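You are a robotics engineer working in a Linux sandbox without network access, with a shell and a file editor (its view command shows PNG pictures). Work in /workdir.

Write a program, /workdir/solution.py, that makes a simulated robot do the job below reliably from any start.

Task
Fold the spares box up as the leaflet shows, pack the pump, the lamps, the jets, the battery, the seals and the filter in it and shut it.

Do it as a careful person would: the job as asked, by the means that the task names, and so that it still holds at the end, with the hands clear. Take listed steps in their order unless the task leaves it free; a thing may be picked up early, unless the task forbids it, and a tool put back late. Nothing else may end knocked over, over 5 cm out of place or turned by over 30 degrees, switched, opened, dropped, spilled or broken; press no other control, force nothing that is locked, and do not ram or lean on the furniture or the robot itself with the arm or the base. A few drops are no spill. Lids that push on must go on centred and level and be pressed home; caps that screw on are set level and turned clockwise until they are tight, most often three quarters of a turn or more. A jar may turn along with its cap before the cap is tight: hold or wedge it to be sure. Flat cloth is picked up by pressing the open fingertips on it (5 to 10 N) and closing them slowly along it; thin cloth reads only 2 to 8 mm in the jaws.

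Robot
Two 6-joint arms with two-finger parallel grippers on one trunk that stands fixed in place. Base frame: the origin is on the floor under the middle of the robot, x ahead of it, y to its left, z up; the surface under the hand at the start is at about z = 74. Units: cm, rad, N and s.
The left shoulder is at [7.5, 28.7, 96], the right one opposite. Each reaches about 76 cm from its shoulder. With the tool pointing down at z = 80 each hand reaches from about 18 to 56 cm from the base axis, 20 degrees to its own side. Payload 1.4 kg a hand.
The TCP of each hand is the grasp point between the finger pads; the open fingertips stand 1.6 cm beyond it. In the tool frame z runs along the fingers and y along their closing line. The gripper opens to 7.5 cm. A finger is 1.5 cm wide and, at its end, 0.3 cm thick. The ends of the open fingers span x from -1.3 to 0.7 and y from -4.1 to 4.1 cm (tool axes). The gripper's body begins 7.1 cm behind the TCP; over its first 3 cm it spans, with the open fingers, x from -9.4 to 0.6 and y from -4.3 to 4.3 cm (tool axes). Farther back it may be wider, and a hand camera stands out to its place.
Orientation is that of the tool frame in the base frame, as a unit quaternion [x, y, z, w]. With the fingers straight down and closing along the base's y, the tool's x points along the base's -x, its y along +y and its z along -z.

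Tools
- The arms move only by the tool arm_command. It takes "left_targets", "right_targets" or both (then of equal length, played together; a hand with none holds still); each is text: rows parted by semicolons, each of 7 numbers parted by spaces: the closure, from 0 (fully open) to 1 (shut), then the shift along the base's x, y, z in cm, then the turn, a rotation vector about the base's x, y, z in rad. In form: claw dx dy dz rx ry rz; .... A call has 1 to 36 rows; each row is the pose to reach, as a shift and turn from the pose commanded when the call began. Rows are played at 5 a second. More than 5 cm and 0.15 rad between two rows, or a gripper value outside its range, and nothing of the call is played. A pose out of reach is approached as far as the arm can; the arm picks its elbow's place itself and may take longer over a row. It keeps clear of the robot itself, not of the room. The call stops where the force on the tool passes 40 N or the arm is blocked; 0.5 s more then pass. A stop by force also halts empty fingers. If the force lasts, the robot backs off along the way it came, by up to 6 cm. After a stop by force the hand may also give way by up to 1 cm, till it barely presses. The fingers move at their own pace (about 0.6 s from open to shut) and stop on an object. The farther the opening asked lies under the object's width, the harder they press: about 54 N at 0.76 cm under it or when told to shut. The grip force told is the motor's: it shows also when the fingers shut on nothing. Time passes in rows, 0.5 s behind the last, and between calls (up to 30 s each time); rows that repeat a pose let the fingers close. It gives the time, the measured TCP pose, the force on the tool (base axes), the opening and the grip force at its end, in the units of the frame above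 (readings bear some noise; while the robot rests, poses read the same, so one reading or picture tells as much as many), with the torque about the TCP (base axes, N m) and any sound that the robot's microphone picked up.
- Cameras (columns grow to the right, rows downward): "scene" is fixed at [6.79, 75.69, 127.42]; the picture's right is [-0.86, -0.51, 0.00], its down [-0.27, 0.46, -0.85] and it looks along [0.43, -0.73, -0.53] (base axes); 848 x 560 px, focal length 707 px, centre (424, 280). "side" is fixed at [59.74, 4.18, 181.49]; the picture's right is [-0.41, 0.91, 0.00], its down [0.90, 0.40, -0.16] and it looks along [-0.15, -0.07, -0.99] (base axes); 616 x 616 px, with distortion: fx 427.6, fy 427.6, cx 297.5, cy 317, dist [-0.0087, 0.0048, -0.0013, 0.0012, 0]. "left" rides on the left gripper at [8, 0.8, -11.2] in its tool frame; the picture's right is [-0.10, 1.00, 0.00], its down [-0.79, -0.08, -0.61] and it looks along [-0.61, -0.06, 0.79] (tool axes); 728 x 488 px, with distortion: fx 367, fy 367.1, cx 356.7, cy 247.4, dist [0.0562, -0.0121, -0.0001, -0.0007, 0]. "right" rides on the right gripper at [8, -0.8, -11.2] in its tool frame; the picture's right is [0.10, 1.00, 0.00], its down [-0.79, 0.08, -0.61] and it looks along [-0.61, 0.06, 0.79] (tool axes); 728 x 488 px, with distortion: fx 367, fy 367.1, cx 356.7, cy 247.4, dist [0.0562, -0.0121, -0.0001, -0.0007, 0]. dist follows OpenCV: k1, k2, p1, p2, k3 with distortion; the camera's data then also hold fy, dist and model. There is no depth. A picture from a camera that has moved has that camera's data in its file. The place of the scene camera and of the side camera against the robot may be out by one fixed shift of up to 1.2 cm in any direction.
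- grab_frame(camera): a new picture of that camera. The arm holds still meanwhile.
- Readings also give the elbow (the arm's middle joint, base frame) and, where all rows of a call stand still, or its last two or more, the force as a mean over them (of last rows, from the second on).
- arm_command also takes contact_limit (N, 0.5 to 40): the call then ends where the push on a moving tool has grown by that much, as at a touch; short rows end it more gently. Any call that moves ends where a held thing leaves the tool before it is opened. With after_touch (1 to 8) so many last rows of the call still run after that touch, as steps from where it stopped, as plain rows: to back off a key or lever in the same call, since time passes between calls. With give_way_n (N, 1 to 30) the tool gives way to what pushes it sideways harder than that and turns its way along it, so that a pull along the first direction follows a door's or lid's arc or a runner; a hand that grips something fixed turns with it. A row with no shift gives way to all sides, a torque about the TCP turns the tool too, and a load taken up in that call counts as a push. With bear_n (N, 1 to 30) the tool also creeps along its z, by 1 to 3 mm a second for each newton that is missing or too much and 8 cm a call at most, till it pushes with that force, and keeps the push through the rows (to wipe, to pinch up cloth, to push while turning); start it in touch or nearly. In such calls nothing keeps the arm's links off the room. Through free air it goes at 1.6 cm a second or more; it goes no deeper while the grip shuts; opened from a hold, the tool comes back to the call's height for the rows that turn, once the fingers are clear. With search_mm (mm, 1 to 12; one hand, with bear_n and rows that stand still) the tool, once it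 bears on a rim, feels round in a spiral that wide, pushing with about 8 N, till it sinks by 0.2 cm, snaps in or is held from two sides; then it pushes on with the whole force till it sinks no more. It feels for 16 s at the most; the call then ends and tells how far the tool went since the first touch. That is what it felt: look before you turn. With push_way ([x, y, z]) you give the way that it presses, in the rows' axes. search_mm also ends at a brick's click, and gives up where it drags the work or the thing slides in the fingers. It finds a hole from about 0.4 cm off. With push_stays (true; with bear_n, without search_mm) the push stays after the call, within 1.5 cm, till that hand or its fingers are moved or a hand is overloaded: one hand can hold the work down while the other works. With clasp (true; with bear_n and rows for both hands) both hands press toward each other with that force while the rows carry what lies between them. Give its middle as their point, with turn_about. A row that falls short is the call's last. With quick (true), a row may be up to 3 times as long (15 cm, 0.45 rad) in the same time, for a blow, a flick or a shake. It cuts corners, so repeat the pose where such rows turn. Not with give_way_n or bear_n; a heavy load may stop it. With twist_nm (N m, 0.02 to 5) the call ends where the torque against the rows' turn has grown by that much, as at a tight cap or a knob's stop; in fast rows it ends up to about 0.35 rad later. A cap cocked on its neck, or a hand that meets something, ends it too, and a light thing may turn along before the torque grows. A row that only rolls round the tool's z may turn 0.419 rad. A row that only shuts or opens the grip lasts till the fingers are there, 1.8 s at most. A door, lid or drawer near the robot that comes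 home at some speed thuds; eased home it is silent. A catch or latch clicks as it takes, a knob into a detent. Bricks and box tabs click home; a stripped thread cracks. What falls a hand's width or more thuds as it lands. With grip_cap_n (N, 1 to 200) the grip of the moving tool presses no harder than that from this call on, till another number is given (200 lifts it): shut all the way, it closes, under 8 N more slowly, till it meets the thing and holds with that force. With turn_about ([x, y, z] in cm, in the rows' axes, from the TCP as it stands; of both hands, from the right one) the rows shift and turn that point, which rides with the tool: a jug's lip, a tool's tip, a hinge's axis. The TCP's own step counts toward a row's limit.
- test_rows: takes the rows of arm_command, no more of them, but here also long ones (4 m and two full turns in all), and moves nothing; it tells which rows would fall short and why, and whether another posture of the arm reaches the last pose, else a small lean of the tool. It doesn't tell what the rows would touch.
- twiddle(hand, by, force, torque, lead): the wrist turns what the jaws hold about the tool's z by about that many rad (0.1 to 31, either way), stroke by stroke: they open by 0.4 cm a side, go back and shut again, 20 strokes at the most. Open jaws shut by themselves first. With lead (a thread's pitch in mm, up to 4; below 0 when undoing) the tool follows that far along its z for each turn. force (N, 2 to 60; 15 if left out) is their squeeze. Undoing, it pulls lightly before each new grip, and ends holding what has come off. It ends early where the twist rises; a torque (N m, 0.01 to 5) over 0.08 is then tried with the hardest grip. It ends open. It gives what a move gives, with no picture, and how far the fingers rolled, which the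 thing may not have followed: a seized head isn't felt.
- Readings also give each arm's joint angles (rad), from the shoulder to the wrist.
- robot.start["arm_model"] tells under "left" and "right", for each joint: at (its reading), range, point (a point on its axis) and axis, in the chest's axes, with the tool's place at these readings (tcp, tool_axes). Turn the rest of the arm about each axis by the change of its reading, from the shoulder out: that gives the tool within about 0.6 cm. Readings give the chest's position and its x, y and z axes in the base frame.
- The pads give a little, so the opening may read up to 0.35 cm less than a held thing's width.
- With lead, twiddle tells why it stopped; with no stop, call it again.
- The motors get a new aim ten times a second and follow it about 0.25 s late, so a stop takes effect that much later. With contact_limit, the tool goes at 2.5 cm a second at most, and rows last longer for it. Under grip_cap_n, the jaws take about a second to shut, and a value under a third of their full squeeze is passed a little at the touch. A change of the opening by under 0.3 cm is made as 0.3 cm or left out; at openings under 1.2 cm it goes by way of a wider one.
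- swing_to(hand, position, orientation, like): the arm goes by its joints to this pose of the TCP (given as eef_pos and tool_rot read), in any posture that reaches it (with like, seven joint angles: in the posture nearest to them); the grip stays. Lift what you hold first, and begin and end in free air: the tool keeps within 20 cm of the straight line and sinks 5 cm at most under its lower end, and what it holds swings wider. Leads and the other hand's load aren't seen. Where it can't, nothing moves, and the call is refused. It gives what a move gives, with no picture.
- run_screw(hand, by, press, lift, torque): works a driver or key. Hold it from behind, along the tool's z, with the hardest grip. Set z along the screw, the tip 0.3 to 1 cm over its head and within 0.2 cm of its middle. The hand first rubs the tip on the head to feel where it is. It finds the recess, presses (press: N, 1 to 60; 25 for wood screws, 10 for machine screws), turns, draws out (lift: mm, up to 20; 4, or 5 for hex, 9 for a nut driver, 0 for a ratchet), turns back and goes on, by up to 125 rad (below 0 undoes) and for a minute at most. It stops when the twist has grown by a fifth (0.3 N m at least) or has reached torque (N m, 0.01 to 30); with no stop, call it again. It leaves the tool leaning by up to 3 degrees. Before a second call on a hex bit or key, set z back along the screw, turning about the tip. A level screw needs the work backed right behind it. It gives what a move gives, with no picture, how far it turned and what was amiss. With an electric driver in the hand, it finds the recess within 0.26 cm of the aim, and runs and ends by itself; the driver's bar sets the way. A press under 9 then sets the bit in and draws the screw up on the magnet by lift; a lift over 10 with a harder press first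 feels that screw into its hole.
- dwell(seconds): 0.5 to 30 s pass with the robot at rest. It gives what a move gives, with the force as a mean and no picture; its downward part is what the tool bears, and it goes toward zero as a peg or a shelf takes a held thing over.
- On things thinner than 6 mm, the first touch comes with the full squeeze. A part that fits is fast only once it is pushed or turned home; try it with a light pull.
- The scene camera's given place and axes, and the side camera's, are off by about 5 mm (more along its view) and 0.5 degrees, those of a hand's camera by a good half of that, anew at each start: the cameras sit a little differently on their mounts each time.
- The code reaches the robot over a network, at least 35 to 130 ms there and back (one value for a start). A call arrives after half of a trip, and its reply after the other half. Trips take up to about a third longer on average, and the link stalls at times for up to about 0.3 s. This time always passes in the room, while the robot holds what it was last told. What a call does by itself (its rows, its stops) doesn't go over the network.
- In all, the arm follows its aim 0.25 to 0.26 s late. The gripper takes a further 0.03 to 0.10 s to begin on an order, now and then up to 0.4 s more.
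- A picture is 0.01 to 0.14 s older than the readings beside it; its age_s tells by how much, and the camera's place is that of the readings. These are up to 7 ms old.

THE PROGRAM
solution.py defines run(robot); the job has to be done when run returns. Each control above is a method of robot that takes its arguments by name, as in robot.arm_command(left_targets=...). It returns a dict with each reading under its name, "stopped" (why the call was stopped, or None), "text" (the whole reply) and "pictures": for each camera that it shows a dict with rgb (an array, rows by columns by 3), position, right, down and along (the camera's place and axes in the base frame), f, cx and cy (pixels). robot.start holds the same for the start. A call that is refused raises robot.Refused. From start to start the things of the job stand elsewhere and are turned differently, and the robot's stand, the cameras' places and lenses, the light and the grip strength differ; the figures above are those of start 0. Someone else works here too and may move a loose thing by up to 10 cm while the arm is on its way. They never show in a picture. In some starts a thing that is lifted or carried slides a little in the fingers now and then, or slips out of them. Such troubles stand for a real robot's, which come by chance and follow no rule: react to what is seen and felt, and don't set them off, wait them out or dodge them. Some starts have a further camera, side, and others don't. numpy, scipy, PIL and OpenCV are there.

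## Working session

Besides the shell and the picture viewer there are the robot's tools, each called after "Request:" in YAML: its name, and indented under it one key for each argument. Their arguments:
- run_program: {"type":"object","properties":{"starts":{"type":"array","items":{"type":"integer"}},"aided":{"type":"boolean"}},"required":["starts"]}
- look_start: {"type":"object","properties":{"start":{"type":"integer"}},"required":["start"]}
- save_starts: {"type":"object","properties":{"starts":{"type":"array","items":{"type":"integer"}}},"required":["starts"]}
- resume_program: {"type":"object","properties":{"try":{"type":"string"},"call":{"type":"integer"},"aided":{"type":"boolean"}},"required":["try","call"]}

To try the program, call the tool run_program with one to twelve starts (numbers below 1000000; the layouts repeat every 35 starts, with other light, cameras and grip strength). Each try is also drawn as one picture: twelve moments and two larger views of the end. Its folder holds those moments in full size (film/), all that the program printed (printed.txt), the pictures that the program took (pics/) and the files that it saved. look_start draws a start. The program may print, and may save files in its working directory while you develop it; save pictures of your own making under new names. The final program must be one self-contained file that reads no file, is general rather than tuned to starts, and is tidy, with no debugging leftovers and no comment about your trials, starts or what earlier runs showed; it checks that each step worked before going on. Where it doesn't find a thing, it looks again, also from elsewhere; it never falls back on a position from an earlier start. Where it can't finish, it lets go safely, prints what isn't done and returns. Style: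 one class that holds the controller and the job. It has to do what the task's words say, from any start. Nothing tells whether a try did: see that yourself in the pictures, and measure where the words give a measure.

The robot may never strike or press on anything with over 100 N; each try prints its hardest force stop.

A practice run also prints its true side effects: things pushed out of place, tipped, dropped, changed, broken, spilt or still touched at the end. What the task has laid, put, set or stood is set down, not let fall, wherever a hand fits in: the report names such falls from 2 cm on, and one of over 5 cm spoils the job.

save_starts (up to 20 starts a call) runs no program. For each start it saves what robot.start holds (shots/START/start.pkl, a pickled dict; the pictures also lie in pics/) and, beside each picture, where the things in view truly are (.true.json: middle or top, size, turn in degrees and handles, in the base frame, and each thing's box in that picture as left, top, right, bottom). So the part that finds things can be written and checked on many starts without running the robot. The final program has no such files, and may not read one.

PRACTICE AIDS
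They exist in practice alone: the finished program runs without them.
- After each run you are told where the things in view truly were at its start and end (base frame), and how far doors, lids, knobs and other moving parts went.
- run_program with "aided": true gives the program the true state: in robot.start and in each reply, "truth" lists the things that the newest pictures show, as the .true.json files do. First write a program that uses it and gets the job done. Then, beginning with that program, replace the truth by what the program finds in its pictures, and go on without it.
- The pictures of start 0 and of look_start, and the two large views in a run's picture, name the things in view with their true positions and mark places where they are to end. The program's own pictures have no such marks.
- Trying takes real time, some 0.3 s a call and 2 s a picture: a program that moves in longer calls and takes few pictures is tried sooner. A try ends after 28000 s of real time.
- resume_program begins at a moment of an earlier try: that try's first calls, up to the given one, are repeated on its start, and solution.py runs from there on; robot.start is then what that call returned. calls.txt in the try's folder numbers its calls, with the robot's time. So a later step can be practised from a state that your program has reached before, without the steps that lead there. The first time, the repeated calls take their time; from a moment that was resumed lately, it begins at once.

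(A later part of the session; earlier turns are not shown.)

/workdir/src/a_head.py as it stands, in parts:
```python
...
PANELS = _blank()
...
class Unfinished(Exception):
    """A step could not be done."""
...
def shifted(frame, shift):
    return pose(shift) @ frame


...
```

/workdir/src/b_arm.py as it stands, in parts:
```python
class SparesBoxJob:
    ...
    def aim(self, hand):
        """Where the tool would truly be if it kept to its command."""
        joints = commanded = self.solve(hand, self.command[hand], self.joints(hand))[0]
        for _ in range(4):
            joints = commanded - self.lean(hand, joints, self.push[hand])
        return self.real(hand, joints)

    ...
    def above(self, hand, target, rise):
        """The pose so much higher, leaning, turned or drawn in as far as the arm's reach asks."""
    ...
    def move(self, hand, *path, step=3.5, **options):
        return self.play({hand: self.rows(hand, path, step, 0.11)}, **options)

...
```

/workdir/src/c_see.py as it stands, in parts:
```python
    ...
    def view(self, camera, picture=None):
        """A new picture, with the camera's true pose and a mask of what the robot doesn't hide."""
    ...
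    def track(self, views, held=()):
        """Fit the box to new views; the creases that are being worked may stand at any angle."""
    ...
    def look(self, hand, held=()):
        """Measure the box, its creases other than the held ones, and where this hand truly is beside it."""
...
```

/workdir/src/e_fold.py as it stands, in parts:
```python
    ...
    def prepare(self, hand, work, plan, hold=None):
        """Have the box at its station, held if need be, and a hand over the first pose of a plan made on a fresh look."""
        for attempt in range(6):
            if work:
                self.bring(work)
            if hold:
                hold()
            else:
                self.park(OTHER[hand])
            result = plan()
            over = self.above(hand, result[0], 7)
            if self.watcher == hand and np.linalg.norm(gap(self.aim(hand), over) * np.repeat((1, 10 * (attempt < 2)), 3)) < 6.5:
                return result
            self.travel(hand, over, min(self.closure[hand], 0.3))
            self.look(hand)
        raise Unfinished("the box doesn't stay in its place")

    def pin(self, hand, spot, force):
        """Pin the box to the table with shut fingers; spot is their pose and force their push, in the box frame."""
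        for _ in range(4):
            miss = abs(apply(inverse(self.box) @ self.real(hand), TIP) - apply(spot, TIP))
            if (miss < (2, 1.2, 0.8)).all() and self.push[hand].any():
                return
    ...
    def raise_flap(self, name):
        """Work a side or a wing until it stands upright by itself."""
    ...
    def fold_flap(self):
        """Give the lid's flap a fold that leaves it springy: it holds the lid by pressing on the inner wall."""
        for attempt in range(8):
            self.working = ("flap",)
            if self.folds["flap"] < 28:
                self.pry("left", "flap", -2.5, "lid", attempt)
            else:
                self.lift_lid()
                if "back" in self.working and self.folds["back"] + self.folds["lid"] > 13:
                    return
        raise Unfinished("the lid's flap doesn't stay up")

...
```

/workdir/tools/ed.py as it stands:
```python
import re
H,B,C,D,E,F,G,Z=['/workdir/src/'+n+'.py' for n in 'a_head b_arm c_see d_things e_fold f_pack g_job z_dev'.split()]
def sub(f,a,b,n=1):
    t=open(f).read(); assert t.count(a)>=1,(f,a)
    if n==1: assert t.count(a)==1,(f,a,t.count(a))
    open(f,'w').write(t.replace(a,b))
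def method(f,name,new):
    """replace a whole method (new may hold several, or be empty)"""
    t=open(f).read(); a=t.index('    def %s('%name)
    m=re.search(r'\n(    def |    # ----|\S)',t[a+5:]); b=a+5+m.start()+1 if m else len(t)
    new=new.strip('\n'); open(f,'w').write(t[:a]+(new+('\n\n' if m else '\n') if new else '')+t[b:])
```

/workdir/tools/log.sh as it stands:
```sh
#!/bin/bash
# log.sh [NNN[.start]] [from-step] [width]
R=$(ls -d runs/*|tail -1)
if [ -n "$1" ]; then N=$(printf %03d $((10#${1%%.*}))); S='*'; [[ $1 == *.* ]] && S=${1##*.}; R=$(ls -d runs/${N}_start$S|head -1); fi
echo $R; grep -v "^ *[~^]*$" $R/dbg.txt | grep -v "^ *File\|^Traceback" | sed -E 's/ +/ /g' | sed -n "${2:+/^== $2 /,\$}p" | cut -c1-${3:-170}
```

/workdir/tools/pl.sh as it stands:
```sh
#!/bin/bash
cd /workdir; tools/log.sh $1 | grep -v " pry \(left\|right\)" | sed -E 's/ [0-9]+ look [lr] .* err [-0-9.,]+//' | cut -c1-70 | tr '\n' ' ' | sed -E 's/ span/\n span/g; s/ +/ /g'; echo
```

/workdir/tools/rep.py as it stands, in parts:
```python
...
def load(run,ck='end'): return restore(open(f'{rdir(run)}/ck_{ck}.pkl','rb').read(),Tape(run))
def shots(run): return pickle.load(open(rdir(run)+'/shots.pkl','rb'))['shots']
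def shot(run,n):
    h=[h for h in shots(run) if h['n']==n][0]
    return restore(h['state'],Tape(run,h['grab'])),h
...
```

Request:
resume_program:
  try: "runs/110_start12"
  call: 99
  aided: true

```text
start 12: the program ran to its end; ended at 262 s after 69 calls; force stops 0; side effects: none; picture: runs/122_start12/film.png
truly, at the start (base frame, cm): spares box middle [49.8, 11.0, 74.1], turned 146.0 degrees; pump middle [32.4, 30.5, 75.0], turned -161.0 degrees; spares box inside top [49.7, 10.8, 74.3], turned 146.0 degrees; lamps middle [43.4, 38.9, 74.8], turned 114.0 degrees; jets middle [58.9, 39.9, 74.9], turned -109.0 degrees; battery middle [30.3, -27.4, 75.0], turned 12.0 degrees; seals middle [52.4, -27.1, 74.8], turned -141.0 degrees; filter middle [68.6, -27.0, 75.0], turned -96.0 degrees; spares box lid middle [37.9, -6.5, 74.1], turned to 0.0 degrees (shut 90.0, open 0.0); spares box lid flap middle [32.4, -14.7, 74.1], turned to 0.0 degrees (shut 90.0, open 0.0); spares box right lid wing middle [28.0, -0.2, 74.1], turned to 0.0 degrees (shut 90.0, open 0.0); spares box back wall middle [43.7, 2.0, 74.1], turned to -0.0 degrees (shut 90.0, open 0.0); spares box right side middle [39.2, 18.1, 74.1], turned to 0.0 degrees (shut 90.0, open 0.0); spares box left lid wing middle [47.5, -13.4, 74.1], turned to 0.0 degrees (shut 90.0, open 0.0); spares box right back ear middle [33.1, 9.2, 74.1], turned to 0.0 degrees (shut 90.0, open 0.0); spares box right front ear middle [45.2, 27.0, 74.1], turned to -0.0 degrees (shut 90.0, open 0.0)
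truly, at the end (base frame, cm): spares box middle [38.9, -0.9, 74.1], turned -176.0 degrees; pump middle [30.6, 32.8, 75.0], turned -173.0 degrees; spares box inside top [38.9, -1.1, 74.3], turned -176.0 degrees; lamps middle [43.4, 38.9, 74.8], turned 114.0 degrees; jets middle [58.9, 39.9, 74.9], turned -109.0 degrees; battery middle [28.4, -41.8, 75.0], turned -27.0 degrees; seals middle [44.6, -42.1, 74.8], turned 163.0 degrees; filter middle [68.6, -27.0, 75.0], turned -96.0 degrees; spares box right side middle [26.2, -1.8, 74.9], turned to 15.9 degrees (shut 90.0, open 0.0); spares box right front ear middle [25.5, 8.9, 74.9], turned to 0.0 degrees (shut 90.0, open 0.0); spares box right back ear middle [26.9, -12.5, 74.9], turned to 0.1 degrees (shut 90.0, open 0.0); spares box front wall middle [38.2, 9.9, 74.2], turned to 0.2 degrees (shut 90.0, open 0.0); spares box wall top middle [38.0, 12.9, 74.2], turned to -0.0 degrees (shut 90.0, open 0.0); spares box inner wall middle [37.8, 15.8, 74.2], turned to 0.0 degrees (shut 90.0, open 0.0); spares box back wall middle [39.6, -11.7, 74.2], turned to 0.0 degrees (shut 90.0, open 0.0); spares box right lid wing middle [28.6, -23.1, 74.2], turned to 0.2 degrees (shut 90.0, open 0.0)
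truly, parts that move: spares box lid turns from 90 (shut) to 0 (open) degrees: 0 at the start, 0 to 0 on the way, 0 at the end; spares box lid flap turns from 90 (shut) to 0 (open) degrees: 0 at the start, 0 to 0.2 on the way, 0.2 at the end; spares box right lid wing turns from 90 (shut) to 0 (open) degrees: 0 at the start, 0 to 0.2 on the way, 0.2 at the end; spares box back wall turns from 90 (shut) to 0 (open) degrees: -0 at the start, -0.1 to 0.1 on the way, 0 at the end; spares box right side turns from 90 (shut) to 0 (open) degrees: 0 at the start, 0 to 39.6 on the way, 15.9 at the end; spares box left lid wing turns from 90 (shut) to 0 (open) degrees: 0 at the start, 0 to 49.4 on the way, 24.1 at the end; spares box right back ear turns from 90 (shut) to 0 (open) degrees: 0 at the start, 0 to 0.1 on the way, 0.1 at the end; spares box right front ear turns from 90 (shut) to 0 (open) degrees: -0 at the start, -0 to -0 on the way, 0 at the end
```

```bash
cd /workdir; tools/pl.sh; tools/log.sh 110.33 7 150 | head -24
```

```text
runs/122_start12 S+=-1(0) 
 span-edge 0.00 g 14.8 F 23.1 lean 12 S+=2(4) 
 span-edge 0.24 g 11.8 F 23.3 lean 12 S+=23(25) W+=-1(0) 
 span-edge -0.06 g 16.5 F 23.7 lean 0 W+=21(24) S-=3(0) 
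 span-edge 0.13 g 14.1 F 16.5 lean 0 S-=9(7) 
 span-edge 1.18 g 10.9 F 22.3 lean 0 S-=17(16) 
runs/110_start33
== 7 the right back ear call 334 t 637
 336 look r (39.6,2.1,-7) sh 1.00,0.92/228 dr -0.7,0.2,0.2 err -0.5,0.6,-0.0 B-=0 
 342 look l (39.5,2.2,-7) sh 0.93,0.85/200 dr -0.2,0.5,0.4 err -0.6,0.7,-0.2 B-=0(-8) 
 349 look l (39.5,2.3,-7) sh 0.63,0.71/197 dr -0.5,0.3,0.3 err -0.6,0.7,0.3 B-=67(90) 
 356 look l (39.5,2.3,-7) sh 0.64,0.72/201 dr -0.5,0.3,0.2 err -0.6,0.7,0.3 B-=64(91) 
 363 look l (39.5,2.3,-7) sh 0.61,0.70/196 dr -0.4,0.3,0.2 err -0.6,0.7,0.3 B-=63(91) 
 370 look l (39.5,2.3,-7) sh 0.63,0.71/200 dr -0.5,0.3,0.2 err -0.6,0.7,0.2 B-=66(91) 
 ! withdraw: a back ear doesn't stay in
 375 look r (39.5,2.2,-7) sh 0.97,0.93/300 dr -0.2,0.4,0.0 err -0.5,0.6,0.3 B-=87(91) 
 378 look r (39.5,2.2,-7) sh 0.99,0.91/226 dr -0.6,0.2,0.2 err -0.5,0.6,0.4 B-=90(91) 
 384 look l (39.4,2.3,-7) sh 0.66,0.74/196 dr -0.4,0.4,0.2 err -0.6,0.7,0.2 B-=97(91) 
 391 look l (39.4,2.2,-7) sh 0.63,0.74/192 dr -0.5,0.4,0.2 err -0.6,0.6,0.2 B-=76(91) 
== 8 the left back ear call 393 t 780
 394 look l (39.5,2.3,-7) sh 0.71,0.80/174 dr -0.6,0.3,-0.0 err -0.5,0.7,0.2 B+=1(-11) 
 401 look l (39.4,2.2,-7) sh 0.68,0.79/204 dr -0.4,0.3,0.2 err -0.6,0.6,0.2 B+=100(90) 
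== 9 the right wing call 404 t 808
 404 t=808 pry left W- near wing
 406 look l (39.5,2.1,-7) sh 0.89,0.90/247 dr -0.5,0.2,0.4 err -0.5,0.5,0.1 B+=96(90) W-=2(1) B-=80(91) 
 ! stopped 410 land<pry<raise_flap row 4 (right hand): force at 40 [ 0.35 0.34 2.47 0.28 1.54 -1.34]
 416 look l (39.5,2.1,-7) sh 0.86,0.88/238 dr -0.4,0.2,0.3 err -0.5,0.5,0.2 W-=24(24) B-=81(91) 
 418 t=839 pry left W- near wing
 ! stopped 423 land<pry<raise_flap row 5 (right hand): force at 40 [ 0.36 0.34 2.47 0.27 1.55 -1.34]
 429 look l (39.5,2.1,-7) sh 0.85,0.86/235 dr -0.4,0.2,0.3 err -0.5,0.5,0.2 W-=41(40) B-=83(91) 
```

```bash
cd /workdir; sed -i '/say("    span-edge/d' src/e_fold.py; grep -n "say(" src/[a-h]_*.py; cat tools/ov.py; python3 tools/ov.py 110.33:349
```

```text
"""ov.py RUN:CALL ... : replay looks, overlay hand + scene views -> tmp/m.png"""
import sys;sys.path.insert(0,'/workdir/tools')
from rep import *
from montage import montage
ims=[];lab=[]
for a in sys.argv[1:]:
    run,n=a.split(':');s,h=shot(run,int(n));kind,hand,*unsure=h['call']
    s.drift[hand]=np.eye(4)
    views=[s.view(c) for c in (hand,'scene')];s.working=tuple(unsure);f=s.track(views,h.get('held',()))
    print(a,unsure,round(f['first share'],2),round(f['share'],2),f['hits'],{k:(round(v),h.get('true',{}).get(k)) for k,v in f['folds'].items() if k in unsure or k in('back','lid','flap')})
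    ims+=[overlay(s,views[0],f['box'],f['folds']),overlay(s,views[1],f['box'],f['folds'])[150:480,250:745]];lab+=[a,'']
montage(ims,4 if len(ims)>4 else 2,480 if len(ims)>4 else 728,'/workdir/tmp/m.png',lab)
110.33:349 [('back ear', -1)] 0.63 0.71 197 {'back': (1, -0.0), 'lid': (0, None), 'flap': (2, None), ('back ear', -1): (67, 90.1)}
```

View /workdir/tmp/m.png

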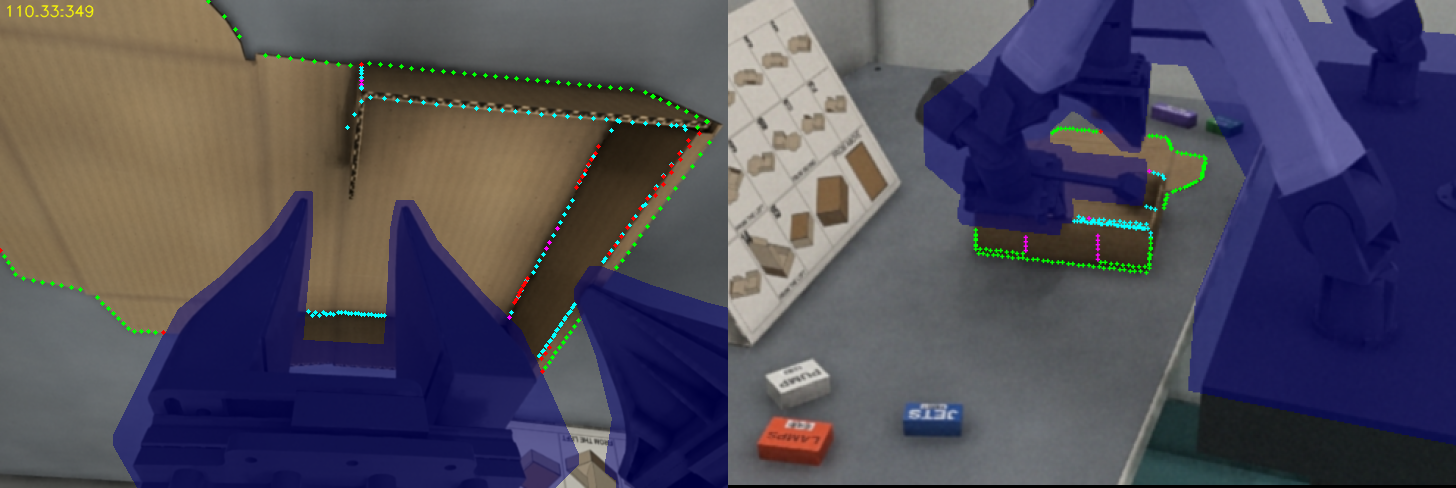

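```bash
cd /workdir; python3 - <<'E'
import sys; sys.path.insert(0,'/workdir/tools')
from ed import *
sub(E,"""            self.look(hand)
            if self.folds[name] > 76:
                return
        raise Unfinished(f"a {name[0]} doesn't stay in")""","""            self.look(hand)
            if self.folds[name] <= 76:
                # The camera may have had the ear edge-on.
                self.move(hand, self.above(hand, shifted(self.aim(hand), 6 * PANELS[name][2][0] * self.box[:3, 1]), 0))
                self.look(hand)
            if self.folds[name] > 76:
                return
        raise Unfinished(f"a {name[0]} doesn't stay in")""")
E
cat > tmp/w3.py <<'E'
import sys; sys.path.insert(0,'/workdir/tools')
from rep import *
from multiprocessing import Pool
W=(('wing',1),('wing',-1))
def one(a):
    run,n=a
    s,h=shot(run,n);s.drift['left']=np.eye(4)
    try:
        views=[s.view(c) for c in ('left','scene')]
    except AssertionError: return run,n,None
    s.working=('flap',*W);f=s.track(views)
    return run,n,[(round(f['folds'][k]),round(h['true'].get(k,-1))) for k in s.working]
jobs=[]
for st in (12,17,19,24,25,27,28,29,30,33):
    for h in shots(f'110.{st}'):
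        d=pickle.loads(h['state'])
        if d['done']==11 and h['call'][:3]==('look','left','flap'): jobs.append((f'110.{st}',h['n']))
last=None
for run,n,r in Pool(4).map(one,jobs):
    if run!=last: print('\n',run,end=' ');last=run
    print(n,str(r).replace(' ',''),end=' ')
E
nproc; OMP_NUM_THREADS=1 python3 tmp/w3.py
```

```text
2

 110.12 672 [(0,0),(89,89),(92,89)] 684 [(24,24),(89,89),(92,89)] 694 [(41,41),(89,89),(92,89)] 704 [(41,41),(88,-1),(91,-1)] 
 110.17 440 [(1,1),(88,89),(87,86)] 450 [(21,24),(87,89),(88,86)] 460 [(39,42),(86,89),(88,86)] 470 [(40,42),(87,-1),(87,-1)] 
 110.19 569 [(0,0),(89,90),(89,87)] 579 [(19,23),(90,90),(88,87)] 590 [(35,39),(84,89),(88,87)] 600 [(37,39),(89,-1),(88,-1)] 
 110.24 463 [(3,1),(86,89),(88,88)] 473 [(22,23),(91,89),(87,88)] 485 [(41,41),(91,89),(87,88)] 495 [(40,41),(89,-1),(88,-1)] 
 110.25 395 [(1,0),(88,89),(90,88)] 409 [(20,23),(88,89),(89,88)] 421 [(37,40),(86,89),(89,88)] 431 [(40,40),(87,-1),(89,-1)] 
 110.27 499 [(0,0),(87,89),(93,89)] 509 [(16,24),(84,89),(94,89)] 519 [(37,41),(83,89),(93,89)] 529 [(38,41),(88,-1),(91,-1)] 
 110.28 462 [(1,1),(90,90),(87,88)] 475 [(22,24),(92,90),(87,88)] 485 [(41,41),(92,90),(87,88)] 495 [(41,41),(90,-1),(86,-1)] 
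 110.29 491 [(1,1),(88,89),(87,88)] 502 [(23,22),(90,89),(87,88)] 512 [(38,40),(91,89),(87,88)] 522 [(38,40),(89,-1),(87,-1)] 
 110.30 493 [(2,0),(89,90),(91,89)] 506 [(10,12),(77,77),(90,89)] 517 [(24,30),(75,77),(91,89)] 527 [(27,30),(77,-1),(90,-1)] 536 [(42,43),(78,-1),(87,89)] 
 110.33 546 [(8,0),(90,90),(91,88)] 556 [(27,23),(91,90),(89,88)] 568 [(72,74),(90,90),(92,88)] 578 [(73,74),(91,-1),(89,-1)] 
```

```bash
cd /workdir; python3 - <<'E'
import sys; sys.path.insert(0,'/workdir/tools')
from ed import *
sub(E,"""            self.working = ("flap",)
            if self.folds["flap"] < 28:""","""            # A wing that was knocked back would land on its side and keep the lid open.
            for wing in (("wing", 1), ("wing", -1)):
                if self.folds[wing] < 81 and self.folds["back"] < 10:
                    self.raise_flap(wing)
            self.working = ("flap",)
            if self.folds["flap"] < 28:""")
E
cat > tmp/w4.py <<'E'
import sys; sys.path.insert(0,'/workdir/tools')
from rep import *
import glob
for R in sorted(glob.glob('/workdir/runs/*_start*')):
    n=int(R.split('/')[-1][:3])
    if n<98 or n>110 or not os.path.exists(R+'/shots.pkl'): continue
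    S=pickle.load(open(R+'/shots.pkl','rb'))['shots']
    v=[(min(st['folds']['wing',1],st['folds']['wing',-1])) for st in (pickle.loads(h['state']) for h in S) if st['done']==11]
    if v: print(R.split('/')[-1][:3],R.split('start')[-1],round(min(v)),end=' | ')
E
python3 tmp/w4.py; cat src/f_pack.py
```

```text
098 11 85 | 098 13 90 | 098 15 86 | 098 26 87 | 098 34 86 | 098 8 85 | 102 14 85 | 102 15 86 | 102 2 87 | 102 21 85 | 102 31 87 | 102 32 85 | 102 5 85 | 102 6 87 | 102 7 88 | 102 9 86 | 110 12 87 | 110 17 85 | 110 19 85 | 110 24 87 | 110 25 86 | 110 27 85 | 110 28 86 | 110 29 87 | 110 30 77 | 110 33 87 | 
    # ---------------------------------------------------------------- moving the cartons

    def grips(self, size, rough):
        """Ways to take a carton, in its own frame, the easiest first: (tool pose, span between the fingers)."""
        options = []
        for lean in (0, 10, 20, 30, 39, 46, 51, 55, 57, -12, -22, -32, -42):
            height = np.interp(abs(lean), (10, 46, 57), (0.6, 0.9, 1.35))
            awkward = rough and not -20 < lean < 35
            for turn in (0, 180, 90, 270):
                deep, wide = size[:2] if turn % 180 == 0 else size[1::-1]
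                for skew in (0, 12, -12, 25, -25, 38, -38) if awkward else (0,):
                    span = wide * np.cos(np.radians(skew)) + min(deep, 4) * abs(np.sin(np.radians(skew)))
                    for back in (0, deep / 5, deep / 2.7) if awkward else (0,):
                        frame = rot("z", turn + skew)
                        grip = pose(frame @ (-back, 0, height), frame @ rot("y", -lean) @ DOWN, TIP)
                        if span < 6.1:
                            options.append((0.03 * abs(lean) + 0.05 * abs(skew) + back + 0.7 * (turn % 180 > 0), grip, span))
        return [option[1:] for option in sorted(options, key=lambda option: option[0])]

    def is_free(self, name, place, margin):
        """Whether a carton at this pose keeps a margin from the others."""
        points = apply(place, block(self.cartons[name]["size"], 0.8))
        return not any((abs(apply(inverse(other["pose"]), points)[:, :2]) < np.array(other["size"][:2]) / 2 + margin).all(1).any()
                       for key, other in self.cartons.items() if key != name)

    def box_places(self, leeway, name, hand):
        """Poses for a carton in the box, its own place first: the left hand fills the back row, the right the front."""
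        lane, turn = CARTONS[name][2:]
        half = block(self.cartons[name]["size"])[-1, :2][::-1 if turn else 1]
        low, high = (-7.4, -5.5) + half, (7.4, 6.6) - half
        own = np.array([lane, (high if hand == "left" else low)[1], CARD])
        spots = cuboid(np.linspace(low[0], high[0], 9), np.linspace(low[1], high[1], 5), (CARD,))
        spots = sorted([*spots, *(own + cuboid((0, -0.4, 0.4), (0, -0.4, 0.4), (0,)))], key=lambda spot: np.linalg.norm(spot - own))
        places = [self.box @ pose(spot, rot("z", turn)) for spot in spots if np.linalg.norm(spot - own) < leeway]
        places = [place for place in places if self.is_free(name, place, 0.3)][:8]
        return lambda grip: [place @ pose(rotation=rot("z", flip)) for place in places for flip in (0, 180)]

    def table_places(self, name, hand):
        """Poses for a carton on the table, aside from the work and handy for its arm."""
        front, right, left = self.table
        spots = cuboid(np.arange(max(front + 6, 27), 62, 2), np.arange(right + 5, left - 4.9, 1.5), (TABLE,))
        spots = spots[~self.in_the_way(spots, 4.0) & ((abs(spots[:, 1]) > 32) | (spots[:, 0] < 44))]
        for key, other in self.cartons.items():
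            spots = spots[(np.linalg.norm(spots - other["pose"][:3, 3], axis=1) > 7.5) | (key == name)]
        reach = np.linalg.norm((spots - self.chain[hand]["points"][0])[:, :2], axis=1)
        cost = np.maximum(reach - 42, 0) + 0.25 * np.linalg.norm(spots - self.cartons[name]["pose"][:3, 3], axis=1)
        spots = spots[np.argsort(cost)][reach[np.argsort(cost)] < 56][:60:3]
        return lambda grip: [pose(spot, rot("z", self.bearing(hand, spot) + turn + 180 - heading(grip)))
                             for turn in (0, 40, -40) for spot in spots]

    def in_the_way(self, points, margin):
        """Which points lie where the blank and the hands beside it will be."""
        if self.locked:
            return within(_symmetric([(13, -14.0), (13, 26.0)]), apply(inverse(self.box), points), margin)
        room = _symmetric([(11, -25.0), (19, -17.0), (19, 29.0), (11, 37.5)])
        stands = [self.station(work) for work in ("far side", "near side")][::self.mirror]
        way = [blend(self.box, stands[0], share) for share in np.linspace(0, 1, 6)]
        return np.any([within(room, apply(inverse(frame), points), margin) for frame in way + stands], 0)

    def plan_move(self, name, leeway=None):
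        """A hand, a grip and a goal for a carton, or None: on the table, or within leeway of its own place in the box."""
        carton, points = self.cartons[name], self.obstacles(name)
        points = points[points[:, 2] > TABLE + 0.45]
        distances = {hand: np.linalg.norm((carton["pose"][:3, 3] - self.chain[hand]["points"][0])[:2]) for hand in HANDS}
        for hand in sorted(HANDS, key=distances.get):
            places = self.box_places(leeway, name, hand) if leeway else self.table_places(name, hand)
            for grip, span in self.grips(carton["size"], not leeway) if distances[hand] < 75 else ():
                pick = carton["pose"] @ grip
                if np.linalg.norm((apply(pick, (0, 0, -22)) - self.chain[hand]["points"][0])[:2]) > 58 or not self.reaches(hand, pick, -0.6):
                    continue
                opening = next((w for w in np.minimum(span + np.array([3, 2, 1.2]), OPENING) if clearance(pick, w, points) > 0.3), None)
                for goal in places(grip) if opening else ():
                    if clearance(goal @ grip, span + 0.8, points) > 0.15 and self.reaches(hand, goal @ grip, -0.6):
                        return {"hand": hand, "grip": grip, "span": span, "opening": opening, "goal": goal}
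        return None

    def close_in(self, name, leeway):
        """Go over a carton and look at it until it lies as the plan takes it to."""
        for _ in range(6):
            plan = (leeway and self.plan_move(name, leeway)) or self.plan_move(name)
            if plan is None:
                raise Unfinished(f"there is no way to take the {name}")
            hand, before = plan["hand"], self.cartons[name]
            self.park(OTHER[hand])
            self.travel(hand, self.above(hand, before["pose"] @ plan["grip"], 8), 0)
            self.take_stock(hand)
            if not self.note_cartons([self.view(hand)], [name]):
                self.search(name)
                continue
            carton = self.cartons[name]
            turn = wrap(heading(carton["pose"]) - heading(before["pose"]), 180)
            carton["pose"] = pose(carton["pose"][:3, 3], rot("z", heading(before["pose"]) + turn))
            if (abs(turn) < 10 and np.linalg.norm(gap(carton["pose"], before["pose"])[:3]) < 1.5 and carton["size"] == before["size"]
                    and self.reaches(hand, carton["pose"] @ plan["grip"], -0.6)):
                return plan
        raise Unfinished(f"the {name} can't be made out")

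    def move_carton(self, name, leeway=None):
        """Carry a carton into the box, or else to a handy place on the table, and see where it lies then."""
        plan = self.close_in(name, leeway)
        hand, grip, goal = plan["hand"], plan["grip"], plan["goal"]
        pick = self.cartons[name]["pose"] @ grip
        self.move(hand, 1 - plan["opening"] / OPENING, self.above(hand, pick, 5), self.above(hand, pick, 2.2), step=2)
        self.lower(hand, pick, 2.2)
        self.move(hand, 1, grip_cap_n=30)
        carton = self.cartons.pop(name)
        try:
            if self.carry_carton(hand, goal @ grip):
                carton["pose"] = goal
        except Unfinished:
            self.carry_carton(hand, pick)
        self.cartons[name] = carton
        self.move(hand, 1 - (max(self.width(hand), 1.5) + 1.0) / OPENING)
        self.move(hand, self.above(hand, self.aim(hand), max(2, TABLE + 10 - apply(self.aim(hand), TIP)[2])))
        self.move(hand, 0)
        if not self.note_cartons([self.view(hand)], [name]):
            self.search(name)

    def carry_carton(self, hand, put):
        """Set what a hand holds down at put; tells whether it stayed in the fingers."""
        def holds():
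            return self.width(hand) > 1.0

        boxed = self.in_box(put)
        hover = self.above(hand, put, 8.5 if boxed else 3)
        for _ in range(3):
            if not holds() or not self.travel(hand, hover, 1, lowest=5):
                break
        if holds() and boxed:
            before = self.box
            self.look(hand)
            put = self.box @ inverse(before) @ put
            self.move(hand, self.above(hand, put, 8.5), self.above(hand, put, 2.6), step=2)
        if not holds():
            return False
        self.lower(hand, shifted(put, (0, 0, -0.3)), 2.9)
        return holds()

    def clear_table(self):
        """Set aside the cartons that lie where the folding will go on."""
        for name in CARTONS:
            if name not in self.cartons:
                self.search(name)
        for _ in range(14):
            names = [name for name, carton in self.cartons.items()
                     if self.in_the_way(apply(carton["pose"], block(carton["size"])), 0.0).any()]
            if not names:
                return
            self.move_carton(next((name for name in names if self.plan_move(name)), names[0]))
        raise Unfinished("the cartons stay in the way")

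    def stowed(self, name):
        """Whether a carton lies in the box where neither the lid's flap nor its wings come down."""
        carton = self.cartons[name]
        x, y, _ = apply(inverse(self.box) @ carton["pose"], block(carton["size"])).T
        return self.in_box(carton["pose"]) and abs(x).max() < 9.0 and y.min() > -6.55

    def pack(self, name):
        for leeway in (1.3, 1.3, 3, 20, 20, 20):
            self.move_carton(name, leeway)
            if self.in_box(self.cartons[name]["pose"]) and (self.stowed(name) or leeway > 3 or not self.plan_move(name, 3)):
                return
        raise Unfinished(f"the {name} doesn't get into the box")

    def check_packing(self):
        """Look into the box and pack again what has left it or lies in the lid's way."""
        for attempt in range(4):
            for name in set(CARTONS) - self.look_inside(list(CARTONS)):
                try:
                    self.search(name)
                except Unfinished as trouble:
                    print(f"Going on although {trouble}: it was last seen in the box.")
            amiss = [name for name, carton in self.cartons.items() if not self.in_box(carton["pose"])
                     or (attempt == 0 and not self.stowed(name) and self.plan_move(name, 3))]
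            if not amiss:
                return
            for name in amiss:
                self.pack(name)
        raise Unfinished("the cartons don't stay in the box")
```

```bash
cd /workdir; ls; wc -l src/*
```

```text
dbg.txt
exp
old
pics
runs
shots
solution.py
src
start0
tmp
tools
   299 src/a_head.py
   308 src/b_arm.py
   391 src/c_see.py
   144 src/d_things.py
   622 src/e_fold.py
   180 src/f_pack.py
    54 src/g_job.py
   158 src/z_dev.py
  2156 total
```

```bash
cd /workdir; cat tools/build.py; cat src/g_job.py; cat src/z_dev.py
```

```text
"""build.py [exp.py|- [ck.pkl|RUN:STEP] [last=N]] : no args -> the final program"""
import sys,glob,base64,zlib,pickle
parts=sorted(glob.glob('src/[a-h]_*.py'))
txt=''.join(open(f).read() for f in parts)
args=[a for a in sys.argv[1:] if '=' not in a];opts=[a for a in sys.argv[1:] if '=' in a]
if args:
    txt+=open('src/z_dev.py').read()
    st=None
    if len(args)>1:
        f=args[1]
        raw=None
        if ':' in f:
            r,k=f.split(':');r,_,sn=r.partition('.');R=glob.glob(f'runs/{int(r):03d}_start{sn or "*"}')[0];f=R+f'/ck_{k}.pkl'
            if k[0]=='@': raw=[h for h in pickle.load(open(R+'/shots.pkl','rb'))['shots'] if h['n']==int(k[1:])][0]['state']
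        raw=raw or open(f,'rb').read();st=base64.b64encode(zlib.compress(raw)).decode();print('resume',f.split('/ck')[0],'call',pickle.loads(raw)['_n'])
    txt+='\nSTATE = %r\n'%st+(open(args[0]).read() if args[0]!='-' else 'class Exp(Dev): pass\n')
    txt+=''.join(f'Exp.{o}\n' for o in opts)
    txt+='''
def run(robot):
    s = Exp(robot, STATE)
    try:
        s.exp()
    except Exception:
        say("".join(traceback.format_exc().splitlines(True)[-14:])); print(traceback.format_exc()[-150:])
    s.ck('end')
    pickle.dump({"grabs": s.robot.grabs, "shots": s.shots}, open("shots.pkl", "wb"))
'''
else:
    txt+='\n\ndef run(robot):\n    SparesBoxJob(robot).run()\n'
open('solution.py','w').write(txt);compile(txt,'solution.py','exec');print(len(txt.split('\n')),'lines')

    # ---------------------------------------------------------------- the job

    def steps(self):
        """The job in the leaflet's order; the sides are named as the leaflet names them."""
        yield "finding the blank and the cartons", self.survey
        yield "making room on the table", self.clear_table
        sides = ((self.mirror, "right"), (-self.mirror, "left"))
        for side, word in sides:
            yield f"the {word} side", partial(self.raise_flap, ("side", side))
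            yield f"the {word} front ear", partial(self.fold_ear, ("front ear", side))
        yield "the front wall with its top and the inner wall", self.fold_front
        for side, word in sides:
            yield f"the {word} back ear", partial(self.fold_ear, ("back ear", side))
        for side, word in sides:
            yield f"the {word} wing", partial(self.raise_flap, ("wing", side))
        yield "the lid's flap", self.fold_flap
        yield "the back wall", self.raise_back
        for name in CARTONS:
            yield f"packing the {name}", partial(self.pack, name)
        yield "seeing that all is packed", self.check_packing
        yield "shutting the lid", self.shut_lid

    def withdraw(self):
        """Let go of the work and take both hands clear of it."""
        for hand in HANDS:
            try:
                self.park(hand)
            except (Unfinished, self.robot.Refused) as trouble:
                print(f"The {hand} hand stays where it is: {trouble}")

    def attempt(self, step):
        """Do a step; if it fails, stand back, look at the box afresh and do it once more."""
        try:
            step()
        except (Unfinished, self.robot.Refused) as trouble:
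            print(f"Once more, since {trouble}.")
            self.withdraw()
            if self.table is not None:
                self.travel("right", self.overlook("right", 18), 0)
                self.look("right")
            step()

    def run(self):
        steps = self.steps()
        for title, step in steps:
            try:
                self.attempt(step)
            except (Unfinished, self.robot.Refused) as trouble:
                print(f"Stopped: {trouble}. Not done: {'; '.join([title] + [title for title, _ in steps])}.")
                break
        else:
            print("The box is folded, packed and shut.")
        self.withdraw()

# ======================================================================= development only
import pickle, base64, zlib, time, traceback, sys
np.set_printoptions(precision=2, suppress=True, linewidth=200)
_dbg = open("dbg.txt", "w")
def say(*a):
    print(*[round(float(x), 2) if isinstance(x, (float, np.floating)) else x for x in a], file=_dbg, flush=True)

KEYS = {"right side": ("side", 1), "left side": ("side", -1), "right front ear": ("front ear", 1), "left front ear": ("front ear", -1),
        "right back ear": ("back ear", 1), "left back ear": ("back ear", -1), "front wall": "front", "wall top": "top", "inner wall": "inner",
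        "back wall": "back", "lid": "lid", "lid flap": "flap", "right lid wing": ("wing", 1), "left lid wing": ("wing", -1)}
def short(k):
    return k if isinstance(k, str) else {"side": "S", "front ear": "F", "back ear": "B", "wing": "W"}[k[0]] + "+-"[k[1] < 0]

class Spy:
    def __init__(s, robot, n=0):
        s._r, s.n, s.start, s.Refused, s.grabs, s.t = robot, n, robot.start, robot.Refused, 0, 0
        s.truth = {t["name"]: t for t in robot.start.get("truth", [])}
        s.fresh = set(s.truth)
    def __getattr__(s, name):
        f = getattr(s._r, name)
        def call(**kw):
            s.n += 1
            try:
                r = f(**kw)
            except s.Refused as e:
                say("REFUSED", name, e); raise
            s.t = r.get("t", s.t)
            if name == "grab_frame":
                s.grabs += 1
                s.truth.update({t["name"]: t for t in r.get("truth", [])})
                s.fresh |= {t["name"] for t in r.get("truth", [])}
            else:
                s.fresh = set()
            for l in r["text"].split("\n"):
                if any(w in l for w in ("sound", "click", "hear", "thud", "short", "out of reach")): say("   !", s.n, l[:200])
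            if r.get("stopped") and "contact_limit" not in kw: say("   ! stopped", s.n, s.where(), r["stopped"][:75].replace("the force on the tool passed its limit", "force").replace("stopped in ", ""), *[np.array(r[h + "_joint angles"])[JOINTS] for h in HANDS if h in r["stopped"][:40]])
            return r
        return call
    def where(s):
        f, names = sys._getframe(), []
        while f:
            if f.f_code.co_name not in ("call", "where", "play", "move", "move_both", "logged"): names.append(f.f_code.co_name)
            f = f.f_back
        return "<".join(names[:3])

def traced(name):
    def logged(s, *a, **k):
        say(f" {s.robot.n} t={s.robot.t:.0f} {name}", *[short(x) for x in a if isinstance(x, (str, tuple)) and isinstance(x[0], str)])
        return getattr(SparesBoxJob, name)(s, *a, **k)
    return logged

class Dev(SparesBoxJob):
    SKIP = ("robot", "shots")
    def __init__(s, robot, state=None):
        s.done = 0
        if state is None:
            super().__init__(Spy(robot))
        else:
            d = pickle.loads(zlib.decompress(base64.b64decode(state)))
            s.robot = Spy(robot, d.pop("_n")); s.working = (); s.locked = (); s.__dict__.update(d)
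            if s.done > 6:
                s.locked = [name for name in CREASES if _lineage(name)[-1] != "back" and name[0] != "back ear"]
                s.folds.update(dict.fromkeys(s.locked, 90.0))
        s.shots = []
    def state(s):
        d = {k: v for k, v in s.__dict__.items() if k not in s.SKIP}
        d["reading"] = {k: v for k, v in s.reading.items() if k not in ("pictures", "truth")}
        d["_n"] = s.robot.n
        return pickle.dumps(d)
    def ck(s, name):
        open(f"ck_{name}.pkl", "wb").write(s.state())
    def true_box(s):
        b = s.robot.truth["spares box"]
        f = pose((*b["centre"][:2], TABLE), rot("z", b["yaw"]))
        return f if s.mirror > 0 else s.mirrored(f) @ pose(rotation=rot("z", 180))
    def true_folds(s, fresh=True):
        d = {KEYS[k[11:]]: t["now"] for k, t in s.robot.truth.items() if "now" in t and (k in s.robot.fresh or not fresh)}
        return {k if isinstance(k, str) else (k[0], k[1] * s.mirror): v for k, v in d.items()}
    def angles(s):
        return " ".join(f"{short(k)}={v:.0f}" for k, v in s.true_folds().items() if abs(v) > 0.5)
    def tell(s, hand, tag="", point=TIP):
        if tag.endswith("!"): s.pic(hand)
        back = inverse(s.box); at = apply(back @ s.real(hand), point)
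        v = lambda a, d=1: ",".join(f"{x:.{d}f}" for x in a)
        say(f"    {s.robot.n}", tag, hand[0], v(at), "lag", v(apply(back @ s.aim(hand), point) - at),
            "F", v(back[:3, :3] @ (np.array(s.reading[s.limb(hand) + "_contact_force"]) * (1, s.mirror, 1)), 0), "w", s.width(hand), "|", s.angles())
    verbose = ()
    def play(s, rows, **options):
        r = super().play(rows, **options)
        f, names = sys._getframe(), []
        while f:
            if f.f_code.co_name not in ("play", "move", "move_both", "logged"): names.append((f.f_code.co_name, f.f_lineno))
            f = f.f_back
        if names[0][0] in s.verbose:
            s.pic(s.eye or list(rows)[0])
            for hand in rows: s.tell(hand, "%s:%d" % names[0])
        return r
    eye = None
    def pic(s, camera):
        return s.robot.grab_frame(camera=s.limb(camera))
    def track(s, views, held=()):
        s.fit = super().track(views, held)
        if s.fit["share"] < 0.5: say("    weak fit", s.fit["share"], s.fit["hits"])
        return s.fit
    def look(s, hand, held=()):
        unsure = s.working
        shot = {"n": s.robot.n, "grab": s.robot.grabs, "call": ("look", hand, *unsure), "held": held, "state": s.state()}
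        s.shots.append(shot); c = time.process_time()
        views = super().look(hand, held)
        line = f"  {shot['n']} look {hand[0]} ({s.box[0,3]:.1f},{s.box[1,3]:.1f},{heading(s.box):.0f}) sh {s.fit['first share']:.2f},{s.fit['share']:.2f}/{s.fit['hits']}"
        tip = apply(s.real(hand), TIP); d = tip - apply(inverse(s.drift[hand]), tip)
        line += f" dr {d[0]:.1f},{d[1]:.1f},{d[2]:.1f}"
        true = s.true_folds(); shot["true"] = true
        if "spares box" in s.robot.fresh:
            e = gap(s.box, s.true_box()); shot["true box"] = s.true_box()
            line += f" err {e[0]:.1f},{e[1]:.1f},{np.degrees(e[5]):.1f}"
        names = [k for k in CREASES if k in unsure or abs(true.get(k, s.folds[k]) - s.folds[k]) > 4 or (k in ("top", "inner") and "front" in unsure) or (k == "lid" and "back" in unsure)]
        say(line, *[f"{short(k)}={s.folds[k]:.0f}" + (f"({true[k]:.0f})" if k in true else "") for k in names], f"cpu {time.process_time() - c:.1f}" * (time.process_time() - c > 4))
        return views
    def carton_error(s, name):
        c, t = s.cartons[name], s.robot.truth.get(name)
        text = f"{name}({c['pose'][0,3]:.1f},{c['pose'][1,3]:.1f}) m{c['misfit']:.2f}" + " edge" * (c["size"] != CARTONS[name][0])
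        if t and name in s.robot.fresh:
            text += f" e({c['pose'][0,3] - t['centre'][0]:.1f},{c['pose'][1,3] - s.mirror * t['centre'][1]:.1f},{wrap(heading(c['pose']) - s.mirror * t['yaw'], 180):.0f})"
        return text
    def note_cartons(s, views, names=CARTONS):
        s.shots.append({"n": s.robot.n, "grab": s.robot.grabs - len(views), "call": ("note", [v["camera"] for v in views], list(names)), "state": s.state()})
        seen = super().note_cartons(views, names)
        say(f"  {s.robot.n} see", *[s.carton_error(n) if n in seen else n + "?" for n in names])
        return seen
    def calibrate(s, sightings):
        r = super().calibrate(sightings)
        say("  calib", len(sightings), "res", np.linalg.norm(r, axis=1).round(1), "lens", *[s.lens_error[h][:3, 3] for h in HANDS])
        return r
    def find_table(s, views):
        r = super().find_table(views); say("  table", np.array(r), "mirror", s.mirror, "box", s.box[:2, 3], heading(s.box)); return r
    def close_in(s, name, into_box):
        p = super().close_in(name, into_box)
        say(f"  plan {name} {p['hand']} lean {np.degrees(np.arccos(min(1, -p['grip'][2, 2]))):.0f} span {p['span']:.1f} open {p['opening']:.1f} goal", p["goal"][:2, 3], "in" * s.in_box(p["goal"]))
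        return p
    def steps(s):
        for k, (title, step) in enumerate(super().steps()):
            if k >= s.done:
                if k >= s.last: return
                s.done = k; s.ck(k); say(f"== {k} {title} call {s.robot.n} t {s.robot.t:.0f}")
                yield title, step
    last = 99
    def withdraw(s):
        if sys.exc_info()[1]: say("  ! withdraw:", sys.exc_info()[1])
        super().withdraw()
    def exp(s):
        for title, step in s.steps():
            s.attempt(step)
        s.done += 1; s.ck(s.done); say(f"== {s.done} end call {s.robot.n} t {s.robot.t:.0f}")
        if s.last == 99: s.withdraw()
for _n in ("pry", "bend", "tilt", "roll_front", "slide", "carry", "lift_lid", "push_back_up", "lower_lid", "search"):
    setattr(Dev, _n, traced(_n))
```

```bash
cd /workdir
mkdir -p old/ctx16a; cp src/* old/ctx16a/; python3 tools/build.py -
```

```text
2169 lines
```

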